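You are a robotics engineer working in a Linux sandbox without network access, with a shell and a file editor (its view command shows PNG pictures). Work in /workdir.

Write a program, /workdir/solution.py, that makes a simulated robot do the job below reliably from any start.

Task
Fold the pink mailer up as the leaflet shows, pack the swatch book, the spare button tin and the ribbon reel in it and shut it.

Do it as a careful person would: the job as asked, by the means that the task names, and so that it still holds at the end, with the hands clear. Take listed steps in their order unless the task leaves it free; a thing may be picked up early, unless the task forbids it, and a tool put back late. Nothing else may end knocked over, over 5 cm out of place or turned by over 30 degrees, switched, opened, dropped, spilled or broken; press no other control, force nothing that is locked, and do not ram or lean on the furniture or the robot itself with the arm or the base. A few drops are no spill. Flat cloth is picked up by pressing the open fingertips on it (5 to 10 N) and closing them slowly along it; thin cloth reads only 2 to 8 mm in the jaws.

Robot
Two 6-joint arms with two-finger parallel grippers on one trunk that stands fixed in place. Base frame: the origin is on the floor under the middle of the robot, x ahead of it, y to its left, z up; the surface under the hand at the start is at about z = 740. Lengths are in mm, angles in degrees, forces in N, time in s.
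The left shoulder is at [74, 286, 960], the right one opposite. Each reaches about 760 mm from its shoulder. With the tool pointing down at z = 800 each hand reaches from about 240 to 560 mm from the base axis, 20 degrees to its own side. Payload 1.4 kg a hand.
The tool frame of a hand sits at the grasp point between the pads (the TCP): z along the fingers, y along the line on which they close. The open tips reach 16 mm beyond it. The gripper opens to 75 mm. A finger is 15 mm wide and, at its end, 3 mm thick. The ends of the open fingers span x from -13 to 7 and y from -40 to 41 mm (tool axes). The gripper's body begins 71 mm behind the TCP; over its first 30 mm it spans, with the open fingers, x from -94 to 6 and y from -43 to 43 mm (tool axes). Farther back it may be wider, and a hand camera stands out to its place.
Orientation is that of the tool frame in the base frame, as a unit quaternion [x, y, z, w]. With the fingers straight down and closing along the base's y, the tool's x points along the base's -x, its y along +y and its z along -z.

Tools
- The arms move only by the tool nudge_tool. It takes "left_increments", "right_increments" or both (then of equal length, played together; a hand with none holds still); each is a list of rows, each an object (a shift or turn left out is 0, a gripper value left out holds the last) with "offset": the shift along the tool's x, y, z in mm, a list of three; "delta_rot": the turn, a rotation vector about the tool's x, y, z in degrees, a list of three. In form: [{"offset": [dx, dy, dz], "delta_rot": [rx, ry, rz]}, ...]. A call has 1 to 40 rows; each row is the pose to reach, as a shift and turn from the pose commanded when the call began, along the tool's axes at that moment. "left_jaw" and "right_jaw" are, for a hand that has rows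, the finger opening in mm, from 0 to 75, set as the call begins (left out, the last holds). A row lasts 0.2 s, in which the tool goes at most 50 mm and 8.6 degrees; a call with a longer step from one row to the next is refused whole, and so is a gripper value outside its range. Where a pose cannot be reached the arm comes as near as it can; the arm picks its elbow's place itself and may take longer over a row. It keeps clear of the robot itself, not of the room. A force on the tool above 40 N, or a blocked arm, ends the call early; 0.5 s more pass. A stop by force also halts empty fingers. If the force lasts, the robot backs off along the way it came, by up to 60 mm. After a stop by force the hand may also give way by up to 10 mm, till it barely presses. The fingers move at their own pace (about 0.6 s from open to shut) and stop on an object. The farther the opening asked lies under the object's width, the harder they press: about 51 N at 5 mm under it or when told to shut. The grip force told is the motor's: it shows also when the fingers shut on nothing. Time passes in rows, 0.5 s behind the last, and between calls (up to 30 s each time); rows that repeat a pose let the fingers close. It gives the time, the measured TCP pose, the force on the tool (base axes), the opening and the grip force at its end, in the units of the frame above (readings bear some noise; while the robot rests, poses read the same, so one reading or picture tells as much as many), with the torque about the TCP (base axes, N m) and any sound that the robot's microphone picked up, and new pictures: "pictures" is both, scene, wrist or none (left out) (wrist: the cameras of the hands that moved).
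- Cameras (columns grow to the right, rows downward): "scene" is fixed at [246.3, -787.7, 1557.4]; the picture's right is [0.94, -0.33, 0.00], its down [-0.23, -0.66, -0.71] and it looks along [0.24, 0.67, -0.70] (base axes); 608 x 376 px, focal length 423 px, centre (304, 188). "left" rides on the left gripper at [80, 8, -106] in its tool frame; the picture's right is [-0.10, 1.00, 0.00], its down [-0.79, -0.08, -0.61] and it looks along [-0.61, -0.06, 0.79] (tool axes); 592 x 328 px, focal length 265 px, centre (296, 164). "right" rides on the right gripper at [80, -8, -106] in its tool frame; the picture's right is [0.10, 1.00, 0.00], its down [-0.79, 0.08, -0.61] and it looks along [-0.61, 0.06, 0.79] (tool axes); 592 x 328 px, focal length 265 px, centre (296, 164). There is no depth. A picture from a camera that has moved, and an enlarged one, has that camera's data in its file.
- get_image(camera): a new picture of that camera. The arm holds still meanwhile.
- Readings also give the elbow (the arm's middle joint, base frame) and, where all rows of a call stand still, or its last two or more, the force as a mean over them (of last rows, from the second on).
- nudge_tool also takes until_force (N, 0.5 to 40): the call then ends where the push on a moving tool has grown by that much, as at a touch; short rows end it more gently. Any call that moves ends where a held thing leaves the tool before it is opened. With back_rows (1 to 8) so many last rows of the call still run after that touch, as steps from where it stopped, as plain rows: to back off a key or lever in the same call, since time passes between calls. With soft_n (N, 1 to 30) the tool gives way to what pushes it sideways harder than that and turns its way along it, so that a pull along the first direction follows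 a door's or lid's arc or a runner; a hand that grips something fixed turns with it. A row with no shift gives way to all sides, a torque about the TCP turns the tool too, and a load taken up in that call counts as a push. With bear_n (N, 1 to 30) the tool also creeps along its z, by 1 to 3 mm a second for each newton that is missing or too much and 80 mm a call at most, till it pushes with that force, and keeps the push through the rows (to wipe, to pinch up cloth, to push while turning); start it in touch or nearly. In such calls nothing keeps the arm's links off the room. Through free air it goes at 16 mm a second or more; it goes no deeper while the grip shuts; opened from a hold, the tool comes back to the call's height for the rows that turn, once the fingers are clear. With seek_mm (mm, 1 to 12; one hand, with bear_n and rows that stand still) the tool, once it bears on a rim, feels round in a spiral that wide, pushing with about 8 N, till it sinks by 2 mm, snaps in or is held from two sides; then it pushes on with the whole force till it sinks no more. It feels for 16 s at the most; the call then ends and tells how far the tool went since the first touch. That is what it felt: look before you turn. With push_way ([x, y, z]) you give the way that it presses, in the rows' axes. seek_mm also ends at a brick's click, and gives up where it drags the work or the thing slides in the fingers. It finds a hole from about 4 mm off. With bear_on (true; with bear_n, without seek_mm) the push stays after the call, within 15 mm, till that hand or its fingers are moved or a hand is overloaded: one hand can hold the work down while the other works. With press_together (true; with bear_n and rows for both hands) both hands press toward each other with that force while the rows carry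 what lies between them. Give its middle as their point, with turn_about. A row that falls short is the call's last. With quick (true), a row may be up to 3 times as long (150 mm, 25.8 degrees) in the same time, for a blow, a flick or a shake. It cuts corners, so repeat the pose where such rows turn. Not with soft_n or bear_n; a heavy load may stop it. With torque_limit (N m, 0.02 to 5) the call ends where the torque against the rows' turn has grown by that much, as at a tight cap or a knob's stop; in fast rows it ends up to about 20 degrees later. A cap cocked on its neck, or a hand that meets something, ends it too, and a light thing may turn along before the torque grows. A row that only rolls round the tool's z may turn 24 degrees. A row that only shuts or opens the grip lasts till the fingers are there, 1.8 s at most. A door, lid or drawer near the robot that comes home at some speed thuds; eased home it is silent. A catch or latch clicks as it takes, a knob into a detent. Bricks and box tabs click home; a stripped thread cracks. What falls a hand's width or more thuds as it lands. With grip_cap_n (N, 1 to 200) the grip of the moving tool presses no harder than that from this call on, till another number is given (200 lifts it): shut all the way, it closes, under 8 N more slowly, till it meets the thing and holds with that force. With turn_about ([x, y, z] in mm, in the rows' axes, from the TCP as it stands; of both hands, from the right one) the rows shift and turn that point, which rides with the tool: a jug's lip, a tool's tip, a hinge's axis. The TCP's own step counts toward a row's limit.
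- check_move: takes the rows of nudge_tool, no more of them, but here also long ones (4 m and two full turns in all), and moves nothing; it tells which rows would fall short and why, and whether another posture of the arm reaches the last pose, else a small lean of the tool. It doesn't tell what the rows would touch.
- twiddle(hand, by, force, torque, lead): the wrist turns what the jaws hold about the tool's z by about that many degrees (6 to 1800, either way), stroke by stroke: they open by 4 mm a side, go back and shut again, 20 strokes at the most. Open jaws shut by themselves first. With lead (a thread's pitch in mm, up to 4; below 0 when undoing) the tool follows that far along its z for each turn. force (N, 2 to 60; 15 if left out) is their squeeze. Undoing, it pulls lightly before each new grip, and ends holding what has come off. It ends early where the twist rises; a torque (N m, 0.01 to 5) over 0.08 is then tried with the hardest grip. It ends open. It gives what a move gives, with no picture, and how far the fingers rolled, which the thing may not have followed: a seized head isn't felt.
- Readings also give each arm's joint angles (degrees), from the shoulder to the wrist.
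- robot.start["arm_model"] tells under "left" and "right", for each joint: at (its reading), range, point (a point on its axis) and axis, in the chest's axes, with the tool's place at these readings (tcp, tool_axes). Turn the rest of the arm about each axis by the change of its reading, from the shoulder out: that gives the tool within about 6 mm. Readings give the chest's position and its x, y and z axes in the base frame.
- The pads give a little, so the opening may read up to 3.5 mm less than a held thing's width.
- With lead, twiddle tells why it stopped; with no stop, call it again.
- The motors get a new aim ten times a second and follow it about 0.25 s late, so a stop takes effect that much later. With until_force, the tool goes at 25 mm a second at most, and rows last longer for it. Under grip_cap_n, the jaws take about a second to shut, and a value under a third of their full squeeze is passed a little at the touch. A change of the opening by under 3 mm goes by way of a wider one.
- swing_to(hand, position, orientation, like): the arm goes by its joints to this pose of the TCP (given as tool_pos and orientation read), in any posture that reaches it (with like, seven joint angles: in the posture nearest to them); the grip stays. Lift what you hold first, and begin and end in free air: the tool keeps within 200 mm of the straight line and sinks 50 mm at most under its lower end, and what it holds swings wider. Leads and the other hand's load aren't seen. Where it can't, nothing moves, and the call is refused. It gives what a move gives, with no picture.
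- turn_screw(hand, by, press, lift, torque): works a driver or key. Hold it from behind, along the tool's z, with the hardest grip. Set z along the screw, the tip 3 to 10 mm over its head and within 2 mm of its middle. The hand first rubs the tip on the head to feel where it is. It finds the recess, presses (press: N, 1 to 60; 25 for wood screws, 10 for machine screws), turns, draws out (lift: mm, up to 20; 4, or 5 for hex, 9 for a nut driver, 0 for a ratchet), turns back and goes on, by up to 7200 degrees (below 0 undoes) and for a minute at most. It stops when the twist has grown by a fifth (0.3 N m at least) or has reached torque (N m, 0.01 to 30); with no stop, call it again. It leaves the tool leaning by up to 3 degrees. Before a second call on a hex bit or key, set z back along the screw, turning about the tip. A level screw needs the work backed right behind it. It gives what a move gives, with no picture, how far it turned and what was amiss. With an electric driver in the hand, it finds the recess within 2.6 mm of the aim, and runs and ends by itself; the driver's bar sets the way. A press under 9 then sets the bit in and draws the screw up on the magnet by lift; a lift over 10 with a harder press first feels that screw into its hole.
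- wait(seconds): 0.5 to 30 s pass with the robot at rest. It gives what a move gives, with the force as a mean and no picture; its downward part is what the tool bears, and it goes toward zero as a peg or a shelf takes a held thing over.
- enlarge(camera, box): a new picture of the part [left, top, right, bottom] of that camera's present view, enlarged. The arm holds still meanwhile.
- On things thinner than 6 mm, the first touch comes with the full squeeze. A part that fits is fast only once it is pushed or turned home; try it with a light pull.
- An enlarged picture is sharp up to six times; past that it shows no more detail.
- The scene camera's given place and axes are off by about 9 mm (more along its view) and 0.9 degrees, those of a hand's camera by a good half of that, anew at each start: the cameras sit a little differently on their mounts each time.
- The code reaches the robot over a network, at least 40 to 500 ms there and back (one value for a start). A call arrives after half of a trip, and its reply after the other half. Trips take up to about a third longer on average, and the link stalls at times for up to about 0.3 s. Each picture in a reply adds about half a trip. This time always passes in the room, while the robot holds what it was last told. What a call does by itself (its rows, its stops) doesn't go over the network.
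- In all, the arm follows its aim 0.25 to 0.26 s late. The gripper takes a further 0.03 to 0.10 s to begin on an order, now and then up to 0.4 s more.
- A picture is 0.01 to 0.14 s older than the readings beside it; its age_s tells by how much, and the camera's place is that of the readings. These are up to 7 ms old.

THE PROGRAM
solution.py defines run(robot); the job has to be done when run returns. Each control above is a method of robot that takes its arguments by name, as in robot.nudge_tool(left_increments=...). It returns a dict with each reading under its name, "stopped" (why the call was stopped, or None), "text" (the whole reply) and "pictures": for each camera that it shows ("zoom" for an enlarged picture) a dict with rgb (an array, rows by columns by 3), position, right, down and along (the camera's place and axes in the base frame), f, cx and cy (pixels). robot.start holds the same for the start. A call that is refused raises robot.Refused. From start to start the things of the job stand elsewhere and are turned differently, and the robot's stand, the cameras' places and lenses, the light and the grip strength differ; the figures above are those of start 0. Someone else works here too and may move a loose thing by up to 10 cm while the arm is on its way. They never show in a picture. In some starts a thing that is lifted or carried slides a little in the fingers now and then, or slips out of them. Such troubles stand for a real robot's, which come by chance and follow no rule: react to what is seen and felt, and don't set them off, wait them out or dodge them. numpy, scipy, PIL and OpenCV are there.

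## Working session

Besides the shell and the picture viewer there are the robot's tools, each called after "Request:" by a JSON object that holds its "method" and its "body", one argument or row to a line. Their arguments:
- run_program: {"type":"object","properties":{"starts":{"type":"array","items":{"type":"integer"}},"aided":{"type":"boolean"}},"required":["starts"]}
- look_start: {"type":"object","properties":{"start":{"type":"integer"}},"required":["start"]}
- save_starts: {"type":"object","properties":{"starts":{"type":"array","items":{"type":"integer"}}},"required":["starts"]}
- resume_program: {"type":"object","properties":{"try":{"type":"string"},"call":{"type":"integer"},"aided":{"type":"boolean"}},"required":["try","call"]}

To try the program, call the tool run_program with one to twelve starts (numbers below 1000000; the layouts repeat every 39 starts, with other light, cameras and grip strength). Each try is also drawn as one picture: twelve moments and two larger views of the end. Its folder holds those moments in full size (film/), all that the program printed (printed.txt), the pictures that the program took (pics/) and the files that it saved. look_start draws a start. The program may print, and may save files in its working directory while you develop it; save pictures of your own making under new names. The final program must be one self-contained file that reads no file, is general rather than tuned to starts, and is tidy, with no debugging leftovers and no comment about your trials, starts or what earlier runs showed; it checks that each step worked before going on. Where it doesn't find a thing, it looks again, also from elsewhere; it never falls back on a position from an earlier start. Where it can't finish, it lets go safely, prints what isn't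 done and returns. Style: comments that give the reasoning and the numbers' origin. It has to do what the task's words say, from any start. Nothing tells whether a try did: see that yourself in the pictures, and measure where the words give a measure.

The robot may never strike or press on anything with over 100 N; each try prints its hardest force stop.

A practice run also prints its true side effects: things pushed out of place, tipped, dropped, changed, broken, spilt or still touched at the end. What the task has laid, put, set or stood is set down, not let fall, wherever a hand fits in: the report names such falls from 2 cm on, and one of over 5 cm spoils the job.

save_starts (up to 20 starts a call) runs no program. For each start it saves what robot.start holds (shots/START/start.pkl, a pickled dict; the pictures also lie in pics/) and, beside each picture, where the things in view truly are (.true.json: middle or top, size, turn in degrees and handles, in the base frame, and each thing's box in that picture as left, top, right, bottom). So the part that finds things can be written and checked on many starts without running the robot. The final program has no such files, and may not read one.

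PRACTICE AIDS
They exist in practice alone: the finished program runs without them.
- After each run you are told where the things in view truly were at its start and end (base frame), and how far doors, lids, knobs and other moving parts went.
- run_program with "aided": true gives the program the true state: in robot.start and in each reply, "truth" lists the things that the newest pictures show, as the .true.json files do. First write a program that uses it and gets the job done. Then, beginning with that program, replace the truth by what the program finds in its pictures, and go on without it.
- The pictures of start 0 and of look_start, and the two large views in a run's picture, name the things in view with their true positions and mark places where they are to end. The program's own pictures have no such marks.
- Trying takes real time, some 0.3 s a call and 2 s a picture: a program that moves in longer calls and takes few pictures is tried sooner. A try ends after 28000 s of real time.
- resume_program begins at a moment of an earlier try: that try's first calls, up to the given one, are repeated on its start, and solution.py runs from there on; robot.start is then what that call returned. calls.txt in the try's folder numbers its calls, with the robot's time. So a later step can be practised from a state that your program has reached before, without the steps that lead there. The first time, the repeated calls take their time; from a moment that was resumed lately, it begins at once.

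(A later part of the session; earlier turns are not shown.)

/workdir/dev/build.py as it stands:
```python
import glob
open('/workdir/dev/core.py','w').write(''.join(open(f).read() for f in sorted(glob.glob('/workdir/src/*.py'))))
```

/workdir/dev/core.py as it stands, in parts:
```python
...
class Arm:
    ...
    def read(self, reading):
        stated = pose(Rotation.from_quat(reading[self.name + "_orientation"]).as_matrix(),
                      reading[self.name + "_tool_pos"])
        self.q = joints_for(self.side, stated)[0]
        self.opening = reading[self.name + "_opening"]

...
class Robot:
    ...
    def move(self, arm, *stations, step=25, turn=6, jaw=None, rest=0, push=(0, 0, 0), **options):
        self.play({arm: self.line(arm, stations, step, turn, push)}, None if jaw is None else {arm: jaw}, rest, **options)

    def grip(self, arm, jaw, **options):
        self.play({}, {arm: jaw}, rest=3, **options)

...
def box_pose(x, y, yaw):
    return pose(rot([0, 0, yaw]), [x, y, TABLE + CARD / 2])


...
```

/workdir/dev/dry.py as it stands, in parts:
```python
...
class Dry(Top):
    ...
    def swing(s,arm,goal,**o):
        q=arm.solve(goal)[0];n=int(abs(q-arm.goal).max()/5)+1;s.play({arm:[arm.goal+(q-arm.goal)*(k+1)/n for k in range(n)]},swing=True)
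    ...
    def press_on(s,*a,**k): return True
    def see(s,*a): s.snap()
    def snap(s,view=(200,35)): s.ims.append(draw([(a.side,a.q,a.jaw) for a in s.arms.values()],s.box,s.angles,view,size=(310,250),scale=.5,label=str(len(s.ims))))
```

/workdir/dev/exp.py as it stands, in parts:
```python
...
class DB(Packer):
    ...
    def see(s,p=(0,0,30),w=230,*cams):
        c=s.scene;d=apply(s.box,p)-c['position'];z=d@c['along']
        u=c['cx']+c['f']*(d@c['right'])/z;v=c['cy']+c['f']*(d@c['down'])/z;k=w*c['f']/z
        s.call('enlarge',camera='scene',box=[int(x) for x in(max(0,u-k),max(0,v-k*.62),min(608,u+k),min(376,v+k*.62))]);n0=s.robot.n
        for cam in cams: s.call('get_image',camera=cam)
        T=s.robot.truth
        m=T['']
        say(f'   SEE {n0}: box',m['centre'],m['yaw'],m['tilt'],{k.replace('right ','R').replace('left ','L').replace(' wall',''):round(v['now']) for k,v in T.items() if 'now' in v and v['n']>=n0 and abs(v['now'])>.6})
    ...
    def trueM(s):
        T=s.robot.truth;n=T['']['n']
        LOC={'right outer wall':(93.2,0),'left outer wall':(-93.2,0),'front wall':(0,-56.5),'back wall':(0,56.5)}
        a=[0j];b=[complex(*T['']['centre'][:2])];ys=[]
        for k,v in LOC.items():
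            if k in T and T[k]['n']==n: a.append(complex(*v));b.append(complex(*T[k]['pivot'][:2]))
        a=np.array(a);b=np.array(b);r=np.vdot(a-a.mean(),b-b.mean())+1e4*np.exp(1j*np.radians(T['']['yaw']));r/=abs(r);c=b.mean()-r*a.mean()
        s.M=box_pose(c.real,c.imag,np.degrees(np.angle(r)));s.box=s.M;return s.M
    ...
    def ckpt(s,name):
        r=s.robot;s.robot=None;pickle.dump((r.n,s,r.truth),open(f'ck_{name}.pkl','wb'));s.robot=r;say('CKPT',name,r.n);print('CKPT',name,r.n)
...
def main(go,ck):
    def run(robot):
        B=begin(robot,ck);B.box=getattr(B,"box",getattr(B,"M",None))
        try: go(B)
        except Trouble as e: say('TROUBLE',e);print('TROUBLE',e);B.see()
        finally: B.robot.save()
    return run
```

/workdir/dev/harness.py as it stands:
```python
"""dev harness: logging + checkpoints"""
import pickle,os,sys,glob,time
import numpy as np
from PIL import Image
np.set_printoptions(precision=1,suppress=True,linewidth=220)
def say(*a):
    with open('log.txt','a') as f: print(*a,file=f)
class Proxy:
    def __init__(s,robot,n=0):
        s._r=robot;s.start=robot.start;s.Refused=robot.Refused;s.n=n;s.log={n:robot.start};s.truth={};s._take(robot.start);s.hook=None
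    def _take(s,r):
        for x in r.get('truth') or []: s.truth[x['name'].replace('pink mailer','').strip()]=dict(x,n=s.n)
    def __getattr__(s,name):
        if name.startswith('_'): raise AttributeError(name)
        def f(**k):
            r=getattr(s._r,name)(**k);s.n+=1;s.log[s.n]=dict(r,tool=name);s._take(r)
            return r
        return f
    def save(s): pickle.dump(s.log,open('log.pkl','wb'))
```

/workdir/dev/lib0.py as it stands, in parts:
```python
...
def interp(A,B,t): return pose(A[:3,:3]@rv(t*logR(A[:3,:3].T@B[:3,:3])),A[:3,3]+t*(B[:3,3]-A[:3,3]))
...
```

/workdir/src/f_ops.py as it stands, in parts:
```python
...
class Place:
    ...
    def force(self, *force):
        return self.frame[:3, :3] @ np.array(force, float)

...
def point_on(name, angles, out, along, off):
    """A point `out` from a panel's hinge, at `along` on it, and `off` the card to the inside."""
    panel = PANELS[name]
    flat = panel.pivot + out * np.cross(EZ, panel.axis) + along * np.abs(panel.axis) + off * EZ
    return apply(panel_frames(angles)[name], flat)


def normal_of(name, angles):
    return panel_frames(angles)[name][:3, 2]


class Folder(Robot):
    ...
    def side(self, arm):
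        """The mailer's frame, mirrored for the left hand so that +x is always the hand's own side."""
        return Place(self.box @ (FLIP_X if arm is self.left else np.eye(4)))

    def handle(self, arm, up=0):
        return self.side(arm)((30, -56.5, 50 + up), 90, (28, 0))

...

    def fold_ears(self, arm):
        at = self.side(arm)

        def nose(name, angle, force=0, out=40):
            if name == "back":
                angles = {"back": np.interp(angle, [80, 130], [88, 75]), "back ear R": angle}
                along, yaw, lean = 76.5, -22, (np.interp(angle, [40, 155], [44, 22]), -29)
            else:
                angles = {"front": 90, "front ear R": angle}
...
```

View /workdir/dev/a.png

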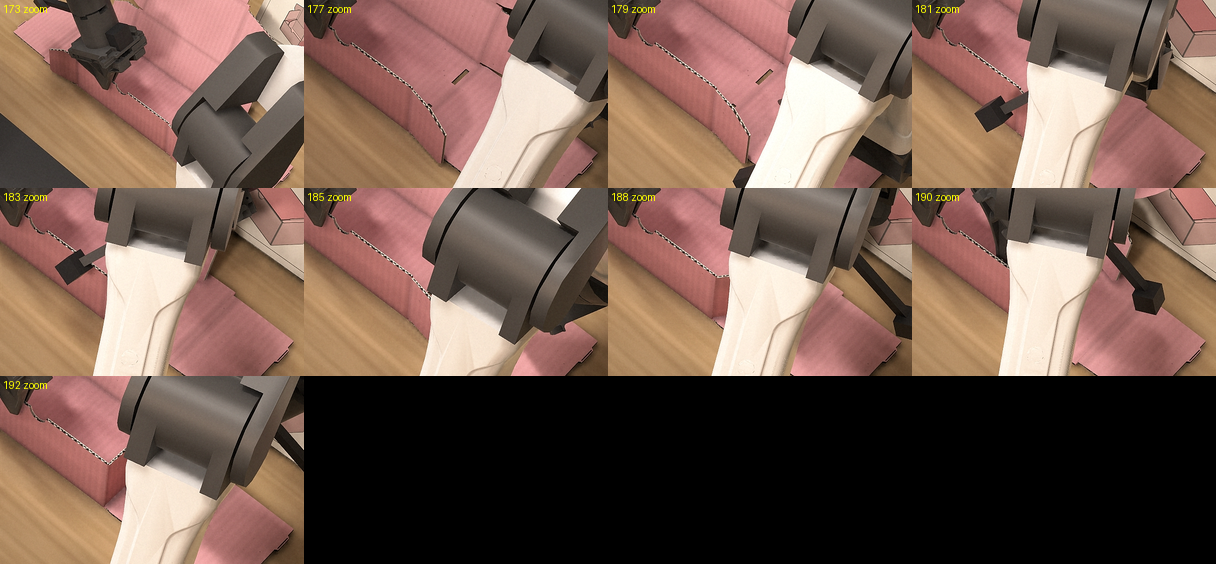

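```bash
cd /workdir
python3 - <<'E'
s=open('src/f_ops.py').read()
i=s.index('    def fold_ears(self')
s=s[:i]+'''    def fold_back_ear(self, arm):
        at = self.side(arm)

        def nose(angle, force=0, out=32):
            angles = {"back": np.interp(angle, [90, 170], [88, 62]), "back ear R": angle}
            lean = np.interp(angle, [40, 155], [46, 22]), np.interp(angle, [0, 80], [-15, -29])
            return (at(point_on("back ear R", angles, out, 74, -4), -22, lean),
                    force * at.force(*normal_of("back ear R", angles)))

        self.swing(arm, at((190, 40, 90), -22, (46, -15)))
        self.move(arm, at((175, 105, 22), -22, (46, -15)), jaw=0)
        self.move(arm, at((125, 100, 18), -22, (46, -15)), step=12)
        self.see((90, 0, 30), 150)
        self.move(arm, nose(0, 1), nose(20, 2), nose(40, 2), step=6)
        self.see((90, 0, 30), 150)
        self.move(arm, *(nose(angle, 1.5) for angle in (60, 80, 100, 120)), step=8)
        self.see((90, 0, 30), 150)
        self.move(arm, nose(140, 2), nose(160, 2.5), nose(175, 3), step=8)
        self.see((90, 0, 30), 150)
        self.move(arm, *(nose(angle) for angle in (140, 110, 70)), at((160, 20, 60), -22, (35, -20)), step=12)
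        self.see((90, 0, 30), 150)

    def fold_front_ear(self, arm):
        at = self.side(arm)

        def nose(angle, force=0, out=38):
            angles = {"front": 90, "front ear R": angle}
            return (at(point_on("front ear R", angles, out, -98.5, -4), 95, (32, 12)),
                    force * at.force(*normal_of("front ear R", angles)))

        self.move(arm, at((185, -40, 90), 40, (32, 0)), at((165, -85, 50), 95, (32, 12)), nose(-30, 0, 45))
        self.move(arm, nose(0, 1), *(nose(angle, 2) for angle in range(20, 161, 20)), step=7)
        self.see((90, 0, 30), 150)
        self.move(arm, *(nose(angle) for angle in (130, 100, 60)), at((160, -30, 90), 95, (32, 12)), step=12)

    def draw_lid(self, arm):
        at = self.side(arm)

        def hook(angle, x, force=0):
            angles = {"back": angle}
            return (at(point_on("back", angles, 135, x, -4), 0, (50, -5)), force * at.force(*normal_of("back", angles)))

        self.move(arm, at((185, -20, 100), 30, (40, 0)), hook(80, 175), hook(55, 175), hook(55, 125))
        self.move(arm, hook(75, 125), hook(95, 125, 0.5), step=12)
        self.see((90, 0, 30), 150)
        self.move(arm, hook(78, 125), hook(76, 175), step=8)
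        self.see((90, 0, 30), 150)

    def roll_side(self, arm):
        at, other = self.side(arm), self.left if arm is self.right else self.right

        def nose(outer, top, out, lean, jaw=0, force=0):
            angles = {"outer R": outer, "top R": top}
            return (at(point_on("top R", angles, out, -35, -2), 0, (lean, 0), (0, -jaw / 2 - 2)),
                    force * at.force(*normal_of("top R", angles)))

        self.move(arm, at((230, -20, 80), 0, (50, 0)), at((275, -35, 12), 0, (52, 0)), jaw=0)
        self.move(other, self.handle(other), self.handle(other, 32), step=8)
        self.move(arm, at((226, -35, 8), 0, (52, 0)), step=10)
        self.see((90, 0, 30), 200)
        self.move(other, self.handle(other), step=8)
        self.move(other, self.handle(other), push=(0, 0, -12), step=7)
        self.see((90, 0, 30), 200)
        self.move(arm, *(nose(angle, 0, 58, 50, 0, 1.3) for angle in (15, 30, 45, 60)), step=10)
        self.see((90, 0, 30), 200)
        self.move(arm, nose(60, 0, 58, 45, 52, 1), jaw=52, step=12)
        self.move(arm, nose(75, 0, 56, 40, 52, 1), nose(90, 5, 54, 35, 52, 1.5), step=10)
        self.see((90, 0, 30), 200)
        self.move(arm, nose(90, 25, 52, 28, 52, 3), nose(90, 50, 50, 18, 52, 3), step=8)
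        self.see((90, 0, 30), 200)
        self.move(arm, nose(90, 75, 46, 6, 52, 3), nose(90, 95, 45, 0, 52, 3), step=8)
        self.see((90, 0, 30), 200)
        self.ckpt("flat")
        self.roll_down(arm)

    def roll_down(self, arm):
        at = self.side(arm)

        def fork(x, z, jaw, force=0):
            return at((x, -35, z), 0, (0, 0), (0, jaw / 2)), (0, 0, -force)

        self.move(arm, fork(99, 62, 52, 2), fork(94, 52, 52, 2), fork(94, 35, 52, 2), step=6)
        self.see((90, 0, 30), 200)
        self.move(arm, fork(94, 14, 52, 1), step=6)
        self.see((90, 0, 30), 200)
        self.move(arm, fork(94, 14, 30), jaw=30, step=6)
        self.see((90, 0, 30), 200)
        self.move(arm, fork(94, 14, 10), jaw=0, step=6, rest=3)
        self.see((90, 0, 30), 200)
        self.grip(arm, 30)
        self.move(arm, fork(105, 100, 30))
        self.see((90, 0, 30), 200)
'''
open('src/f_ops.py','w').write(s)
E
python3 dev/build.py; cd dev; sed -i 's/    def see(s,\*a): s.snap()/    def see(s,*a): pass\n    def ckpt(s,*a): pass/' dry.py; cat > t1.py <<'E'
from dry import *
D=Dry(box_pose(390,0,-90),{'back':68,'front':88});D.move(D.left,D.handle(D.left),jaw=3);D.card=True;R=D.right
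D.fold_back_ear(R);D.angles['back ear R']=90;D.fold_front_ear(R);D.angles['front ear R']=90;D.card=False;D.draw_lid(R);D.roll_side(R)
E
python3 t1.py; cat > ../solution.py <<'E'
import sys
sys.path.insert(0,'/workdir/dev')
from exp import *
def go(B):
    R=B.right;B.trueM();B.fold_back_ear(R);B.fold_front_ear(R);B.ckpt('earsR');B.draw_lid(R);B.ckpt('drawn');B.roll_side(R);B.ckpt('R')
run=main(go,(45,'C'))
E
```

```text
fold_back_ear:615 r leaflet -6@[175. 105.  22.]
fold_back_ear:616 r leaflet -6@[158. 103.  21.]
fold_back_ear:618 r fin+1/back ear R -1@[124.  81.  18.] fin-1/back ear R 0@[124.  81.  18.] leaflet 12@[124.  81.  18.]
fold_back_ear:622 r rail/wing R 7@[58. 59. 19.] rail/lid 11@[58. 59. 19.] cam/front 11@[58. 59. 19.]
draw_lid:647 r leaflet -11@[125. 137. 108.]
draw_lid:648 r leaflet 12@[125. 116. 119.]
roll_side:673 r other 1@[ 30. -35. 116.]
roll_side:675 r other 0@[ 25. -35. 103.]
roll_down:686 r other 0@[ 41. -35.  69.]
```

```bash
cd /workdir; ls; wc -l src/* dev/*.py; cat solution.py
```

```text
dev
pics
runs
shots
solution.py
src
start0
    75 src/a_geom.py
   171 src/b_arm.py
    99 src/c_motion.py
    62 src/d_blank.py
   289 src/f_ops.py
    73 src/g_items.py
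     2 dev/build.py
    16 dev/cal1.py
    36 dev/cal2.py
   769 dev/core.py
    44 dev/dry.py
    11 dev/err.py
    59 dev/exp.py
    45 dev/expcal.py
    13 dev/fric.py
    21 dev/geom.py
     7 dev/gn.py
    19 dev/harness.py
    10 dev/layouts.py
    94 dev/lib0.py
    69 dev/model0.py
    18 dev/mont.py
    15 dev/over.py
    55 dev/plan.py
    16 dev/rect.py
    12 dev/rect2.py
    17 dev/sheet.py
    30 dev/show.py
     3 dev/t1.py
    27 dev/tipfit.py
    16 dev/tips.py
    22 dev/tmpl.py
    10 dev/truebox.py
    88 dev/viz.py
  2313 total
import sys
sys.path.insert(0,'/workdir/dev')
from exp import *
def go(B):
    R=B.right;B.trueM();B.fold_back_ear(R);B.fold_front_ear(R);B.ckpt('earsR');B.draw_lid(R);B.ckpt('drawn');B.roll_side(R);B.ckpt('R')
run=main(go,(45,'C'))
```

```bash
cd /workdir; cat src/a_geom.py src/b_arm.py src/c_motion.py
```

```text
import math

import cv2
import numpy as np
from scipy.spatial.transform import Rotation

# ---------------------------------------------------------------- geometry helpers

EX, EY, EZ = np.eye(3)


def rot(vector):
    """Rotation matrix of a rotation vector in degrees."""
    return cv2.Rodrigues(np.radians(np.asarray(vector, float)))[0]


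def rotvec(matrix):
    return np.degrees(Rotation.from_matrix(matrix[:3, :3]).as_rotvec())


def pose(matrix=None, origin=(0, 0, 0)):
    out = np.eye(4)
    if matrix is not None:
        out[:3, :3] = matrix
    out[:3, 3] = origin
    return out


def inverse(frame):
    return pose(frame[:3, :3].T, -frame[:3, :3].T @ frame[:3, 3])


def apply(frame, points):
    return np.asarray(points, float) @ frame[:3, :3].T + frame[:3, 3]


def shifted(frame, shift):
    return pose(frame[:3, :3], frame[:3, 3] + shift)


def turn_about(point, vector):
    matrix = rot(vector)
    return pose(matrix, point - matrix @ point)


def unit(vector):
    vector = np.asarray(vector, float)
    return vector / np.linalg.norm(vector, axis=-1, keepdims=True)


def wrap(angle):
    return (angle + 180) % 360 - 180


def sind(angle):
    return math.sin(math.radians(angle))


def cosd(angle):
    return math.cos(math.radians(angle))


def between(first, second, share):
    step = rotvec(first[:3, :3].T @ second[:3, :3])
    return pose(first[:3, :3] @ rot(share * step), first[:3, 3] + share * (second[:3, 3] - first[:3, 3]))


def distance(first, second):
    """How far two poses lie apart: (mm, degrees)."""
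    return (np.linalg.norm(first[:3, 3] - second[:3, 3]),
            np.linalg.norm(rotvec(first[:3, :3].T @ second[:3, :3])))


class Trouble(Exception):
    """A step did not work and cannot be mended."""


# ---------------------------------------------------------------- arm model

# Link lengths and joint ranges are those of robot.start["arm_model"].
SIDES = {"left": 1, "right": -1}
JOINT_RANGE = np.array([[-148, 173], [-88, 118], [22, 175], [-88, 88], [2, 178], [-118, 118.]])
UPPER_ARM, FOREARM, FOREARM_RISE, WRIST, HAND, HAND_OFFSET = 264, 245, 60, 74, 166.3, 44
TOOL_AT_ZERO = np.array([[0, 0, 1.], [0, 1, 0], [-1, 0, 0]])
DOWN = np.diag([-1., 1, -1])
TIP = 16                                    # the fingertips reach this far beyond the TCP
# Degrees by which friction keeps each joint behind its aim, and the joints' stiffness in N mm a degree.
FRICTION_LAG = np.array([0.25, 0.6, 0.55, 0.35, 0.42, 0.42])
STIFFNESS = np.radians([80e3, 80e3, 80e3, 10e3, 10e3, 10e3])
# One sigma of what is unknown of an arm: joint zeros (deg), camera mount (deg, mm), sag (deg a N m),
# play under gravity (deg), link lengths (mm), stand (deg, mm), play behind the last motion (deg).
ARM_SIGMA = np.r_[0.7, 0.8, 1.2, 4, 2, 4, [0.5] * 3, [3.5] * 3, 0.07, 0.2, 0.5, 0.8, 0.06, 0.1, 0.15, 0.15,
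                  [2] * 3, 0.4, 0.6, 0.2, 12, 6, 3, [0.06] * 6]
PLAY = np.array([0.15, 0.05, 0.02, 0.05, 0.1, 0.1])
# The stand that carries the arms, with the margin that the robot keeps from it (found with check_move).
STAND_X, STAND_Z = 160, 860
OWN_ARM = 80                                # the camera stays this far from the middle of its own shoulder and upper arm
# Balls (tool x, y, z, radius) that cover the camera, the gripper's body and the wrist.
HAND_BALLS = np.array([[87, 0, -115, 24], [-75, 30, -80, 20], [-75, -30, -80, 20], [-15, 30, -80, 20],
                       [-15, -30, -80, 20], [-44, 0, -115, 38], [-44, 0, -166, 48]])


def chain(side, q, stretch=(0, 0, 0)):
    """Tool pose, and a point on and the direction of each joint's axis."""
    foot = np.array([60, 300. * side, 960])
    turned = rot([0, 0, -side * q[0]])
    shoulder = foot + 20 * turned[:, 0]
    across = turned[:, 1]
    elbow = shoulder + turned @ rot([0, q[1], 0]) @ [0, 0, UPPER_ARM + stretch[0]]
    wrist = elbow + turned @ rot([0, q[1] + q[2] - 90, 0]) @ [FOREARM + stretch[1], 0, FOREARM_RISE]
    pitched = turned @ rot([0, q[1] + q[2] + q[3] - 90, 0])
    knuckle = wrist + (WRIST + stretch[2]) * pitched[:, 0]
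    hand = pitched @ rot([0, 0, side * (q[4] - 90)]) @ rot([-side * q[5], 0, 0])
    tool = pose(hand @ TOOL_AT_ZERO, knuckle + hand @ [HAND, 0, -HAND_OFFSET])
    return (tool, np.array([foot, shoulder, elbow, wrist, knuckle, knuckle]),
            np.array([-side * EZ, across, across, across, side * pitched[:, 2], -side * hand[:, 0]]))


def joints_for(side, tool):
    """Joint angles for a tool pose (elbow up), and the room left to the nearest limit (below 0: out of reach)."""
    knuckle = tool[:3, 3] - HAND * tool[:3, 2] - HAND_OFFSET * tool[:3, 0] - [60, 300 * side, 960]
    azimuth = math.atan2(knuckle[1], knuckle[0])
    hand = rot([0, 0, -math.degrees(azimuth)]) @ tool[:3, :3] @ TOOL_AT_ZERO.T
    yaw = math.asin(max(-1, min(1, hand[1, 0])))
    pitch = (math.atan2(-hand[2, 0], hand[0, 0]) + math.pi / 2) % (2 * math.pi) - math.pi / 2
    roll = math.atan2(-hand[1, 2], hand[1, 1])
    out = math.hypot(knuckle[0], knuckle[1]) - 20 - WRIST * math.cos(pitch)
    up = knuckle[2] + WRIST * math.sin(pitch)
    reach, lower = math.hypot(out, up), math.hypot(FOREARM, FOREARM_RISE)
    bend = math.acos(max(-1, min(1, (reach ** 2 - UPPER_ARM ** 2 - lower ** 2) / (2 * UPPER_ARM * lower))))
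    shoulder = math.atan2(out, up) - math.atan2(lower * math.sin(bend), UPPER_ARM + lower * math.cos(bend))
    elbow = bend + math.atan2(FOREARM_RISE, FOREARM)
    q = np.degrees([-side * azimuth, shoulder, elbow, pitch - shoulder - elbow + math.pi / 2,
                    math.pi / 2 + side * yaw, -side * roll])
    room = min((q - JOINT_RANGE[:, 0]).min(), (JOINT_RANGE[:, 1] - q).min())
    return q, room - max(0, reach - UPPER_ARM - lower)


def gravity_torque(side, q):
    """Rough torque of the links' weight on each joint in N m; only its course with the posture matters."""
    tool, at, axes = chain(side, q)
    centres = np.array([(at[1] + at[2]) / 2, (at[2] + at[3]) / 2, (at[3] + at[4]) / 2,
                        at[4] + 20 * tool[:3, 2], at[4] + 80 * tool[:3, 2]])
    weights = 9.81e-3 * np.array([1.5, 1.0, 0.45, 0.4, 0.7])
    levers = np.array([weights[j - 1:] @ (centres[j - 1:] - at[j]) for j in range(1, 5)])
    return axes[1:5, 1] * levers[:, 0] - axes[1:5, 0] * levers[:, 1]


def true_pose(side, q, errors, way=0, load=None):
    """Where the tool really is at the motor angles q, if the arm has these errors (see ARM_SIGMA)."""
    load = gravity_torque(side, q) if load is None else load
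    real = q + errors[:6] + (errors[29:35] - PLAY) * way
    real[1:5] += errors[12:16] * load + errors[16:20] * np.tanh(load / 0.15)
    stand = shifted(turn_about(np.array([60, 300. * side, 960]), errors[23:26]), errors[26:29])
    return stand @ chain(side, real, errors[20:23])[0]


def camera_mount(side, errors):
    """The hand camera (x right, y down, z along) in the tool frame: the stated mount plus its error."""
    along = unit([-0.609, -0.060 * side, 0.791])
    right = unit([-0.098 * side, 0.995, 0])
    stated = pose(np.c_[right, np.cross(along, right), along], [79.6, 7.8 * side, -106])
    return stated @ pose(rot(errors[6:9]), errors[9:12])


def hand_pose(tip, yaw=0, lean=(0, 0), finger=(0, 0)):
    """Tool pose that has the point `finger` (tool x, y) of the fingers' end at `tip`.

    At yaw 0 the camera is on the -x side; lean is the way (x, y) and the angle by which the wrist leans over.
    """
    axes = rot([-lean[1], lean[0], 0]) @ rot([0, 0, yaw]) @ DOWN
    return pose(axes, np.asarray(tip, float) - axes @ [finger[0], finger[1], TIP])


class Arm:
    """One arm: what it was told, what it reads, and the errors that turn readings into true poses."""

    def __init__(self, name, reading):
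        self.name, self.side = name, SIDES[name]
        self.errors = np.zeros(len(ARM_SIGMA))
        self.read(reading)
        self.aim = self.q.copy()            # the joint angles of the commanded pose
        self.goal = self.q.copy()           # the same without the lead that makes up for friction
        self.way = np.zeros(6)              # the way each joint went last
        self.push = np.zeros(3)             # the force with which the fingertips are meant to push
        self.jaw = self.opening

    def read(self, reading):
        stated = pose(Rotation.from_quat(reading[self.name + "_orientation"]).as_matrix(),
                      reading[self.name + "_tool_pos"])
        self.q = joints_for(self.side, stated)[0]
        self.opening = reading[self.name + "_opening"]

    def pose_at(self, q):
        return true_pose(self.side, q, self.errors)

    @property
    def pose(self):
        return true_pose(self.side, self.q, self.errors, self.way)

    @property
    def tip(self):
        return apply(self.pose, [0, 0, TIP])

    @property
    def target(self):
        return self.pose_at(self.goal - self.give(self.goal - self.give(self.goal, self.push), self.push))

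    def solve(self, tool):
        """Motor angles that truly bring the tool to this pose, and their room."""
        stated = tool
        for _ in range(3):
            stated = stated @ inverse(self.pose_at(joints_for(self.side, stated)[0])) @ tool
        return joints_for(self.side, stated)

    def room(self, tool, push=(0, 0, 0)):
        """How much room a pose leaves: degrees to the joints' ends, or half the mm to the robot's own body."""
        q, room = self.solve(tool)
        q = q + self.give(q, push)
        stated, at, _ = chain(self.side, q)
        room = min(room, (q - JOINT_RANGE[:, 0]).min(), (JOINT_RANGE[:, 1] - q).min())
        for frame in (tool, stated):
            balls = np.r_[apply(frame, HAND_BALLS[:, :3]), [at[3]]]
            gaps = np.hypot(np.maximum(balls[:, 0] - STAND_X, 0), np.maximum(balls[:, 2] - STAND_Z, 0))
            room = min(room, (gaps - np.r_[HAND_BALLS[:, 3], 45]).min() / 2)
        own = np.linspace([at[0] - 80 * EZ, at[1]], [at[0], at[2]], 6).reshape(-1, 3)
        return min(room, (np.linalg.norm(own - apply(stated, HAND_BALLS[0, :3]), axis=1).min() - OWN_ARM) / 2)

    def give(self, q, force):
        """By how many degrees the soft joints give when the fingertips push with this force."""
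        tool, at, axes = chain(self.side, q)
        return np.cross(axes, apply(tool, [0, 0, TIP]) - at) @ force / STIFFNESS

    def force_for(self, shift):
        """The force under which the fingertips give by this shift."""
        tool, at, axes = chain(self.side, self.q)
        levers = np.cross(axes, apply(tool, [0, 0, TIP]) - at)
        return np.linalg.solve(np.radians(levers.T / STIFFNESS) @ levers, shift)

    def force(self):
        """The force with which the fingertips push, from how far the joints stand off their aim."""
        tool, at, axes = chain(self.side, self.q)
        levers = np.radians(np.cross(axes, apply(tool, [0, 0, TIP]) - at))
        scale = np.radians(1) * STIFFNESS
        return np.linalg.lstsq(levers / (scale * FRICTION_LAG)[:, None], (self.goal - self.q) / FRICTION_LAG,
                               rcond=None)[0]


# ---------------------------------------------------------------- moving

class Robot:
    """Both arms, moved along paths of true poses."""

    def __init__(self, robot):
        self.robot = robot
        self.arms = {name: Arm(name, robot.start) for name in SIDES}
        self.left, self.right = self.arms["left"], self.arms["right"]
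        self.sounds = []

    def call(self, tool, **arguments):
        reply = getattr(self.robot, tool)(**arguments)
        if "left_tool_pos" in reply:
            for arm in self.arms.values():
                arm.read(reply)
        self.sounds += [str(value) for key, value in reply.items() if "sound" in key or "hear" in key]
        return reply

    def line(self, arm, stations, step=25, turn=6, push=(0, 0, 0)):
        """Joint angles for rows along straight lines through these poses, while the push grows to `push`.

        A station is a pose, or a pose with a push of its own.
        """
        rows, last = [], arm.target
        for station in stations:
            goal, force = station if isinstance(station, tuple) else (station, np.asarray(push, float))
            far, angle = distance(last, goal)
            q = arm.solve(goal)[0]
            far += distance(chain(arm.side, q + arm.give(q, force - arm.push))[0], chain(arm.side, q)[0])[0]
            count = max(1, math.ceil(max(far / step, angle / turn) - 1e-3))
            for share in np.arange(1, count + 1) / count:
                q, room = arm.solve(between(last, goal, share))
                if room < 1:
                    raise Trouble(f"the {arm.name} hand cannot reach {np.round(goal[:3, 3])}")
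                rows.append(q + arm.give(q, arm.push + share * (force - arm.push)))
            last, arm.push = goal, force
        return rows

    def play(self, rows, jaws=None, rest=0, **options):
        """Send rows of joint angles, {arm: rows}; each joint is led by its friction lag."""
        jaws = jaws or {}
        rows = {**{arm: [arm.goal] for arm in jaws}, **rows}
        count = max(map(len, rows.values())) + rest
        for first in range(0, count, 40):
            arguments = dict(options)
            for arm, path in rows.items():
                back, steps = inverse(chain(arm.side, arm.aim)[0]), []
                for k in range(first, min(count, first + 40)):
                    q = path[min(k, len(path) - 1)]
                    arm.way = np.clip(arm.way + (q - arm.goal) / 0.15, -1, 1)
                    arm.goal, arm.aim = q, q + FRICTION_LAG * arm.way
                    step = back @ chain(arm.side, arm.aim)[0]
                    steps.append({"offset": step[:3, 3].tolist(), "delta_rot": rotvec(step).tolist()})
                arguments[arm.name + "_increments"] = steps
                if arm in jaws:
                    arm.jaw = arguments[arm.name + "_jaw"] = float(jaws[arm])
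            reply = self.call("nudge_tool", **arguments)
            if reply["stopped"] or any("hand" in key and "camera" not in key for key in reply):
                for arm in rows:
                    arm.aim, arm.goal, arm.way, arm.push = arm.q.copy(), arm.q.copy(), np.zeros(6), np.zeros(3)
                raise Trouble("a move ended early: " + str(reply["stopped"] or [k for k in reply if "hand" in k]))

    def move(self, arm, *stations, step=25, turn=6, jaw=None, rest=0, push=(0, 0, 0), **options):
        self.play({arm: self.line(arm, stations, step, turn, push)}, None if jaw is None else {arm: jaw}, rest, **options)

    def grip(self, arm, jaw, **options):
        self.play({}, {arm: jaw}, rest=3, **options)

    def swing(self, arm, goal, **options):
        q, room = arm.solve(goal)
        if room < 1:
            raise Trouble(f"the {arm.name} hand cannot reach {np.round(goal[:3, 3])}")
        far = distance(arm.target, goal)
        count = int(max(np.abs(q - arm.goal).max() / 4.5, far[0] / 30, far[1] / 6)) + 1
        self.play({arm: [arm.goal + (q - arm.goal) * (k + 1) / count for k in range(count)]}, **options)

    def press_on(self, arm, goal, limit, slack=1.5, tries=3):
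        """Push harder, up to `limit` N, until the soft arm has really brought the fingertips to this pose."""
        for _ in range(tries):
            short = apply(goal, [0, 0, TIP]) - arm.tip
            if np.linalg.norm(short) < slack:
                return True
            push = arm.push + arm.force_for(short)
            self.move(arm, goal, step=5, push=push * min(1, limit / np.linalg.norm(push)))
        return np.linalg.norm(apply(goal, [0, 0, TIP]) - arm.tip) < slack

    def rise(self, arm, height):
        """Straight up, or as near to that as the arm reaches, till the fingertips are this high over the table."""
        target = arm.target
        up = max(0, TABLE + height - apply(target, [0, 0, TIP])[2])
        home = unit(([60, 300 * arm.side, 0] - target[:3, 3]) * [1, 1, 0])
        goals = [shifted(target, up * (EZ + slope * home)) for slope in (0, 0.2, 0.5, 1)]
        self.move(arm, next((goal for goal in goals if arm.room(goal) > 2), goals[-1]))

    def park(self, arm):
        self.swing(arm, hand_pose([330, 400 * arm.side, 930], -35 * arm.side))
```

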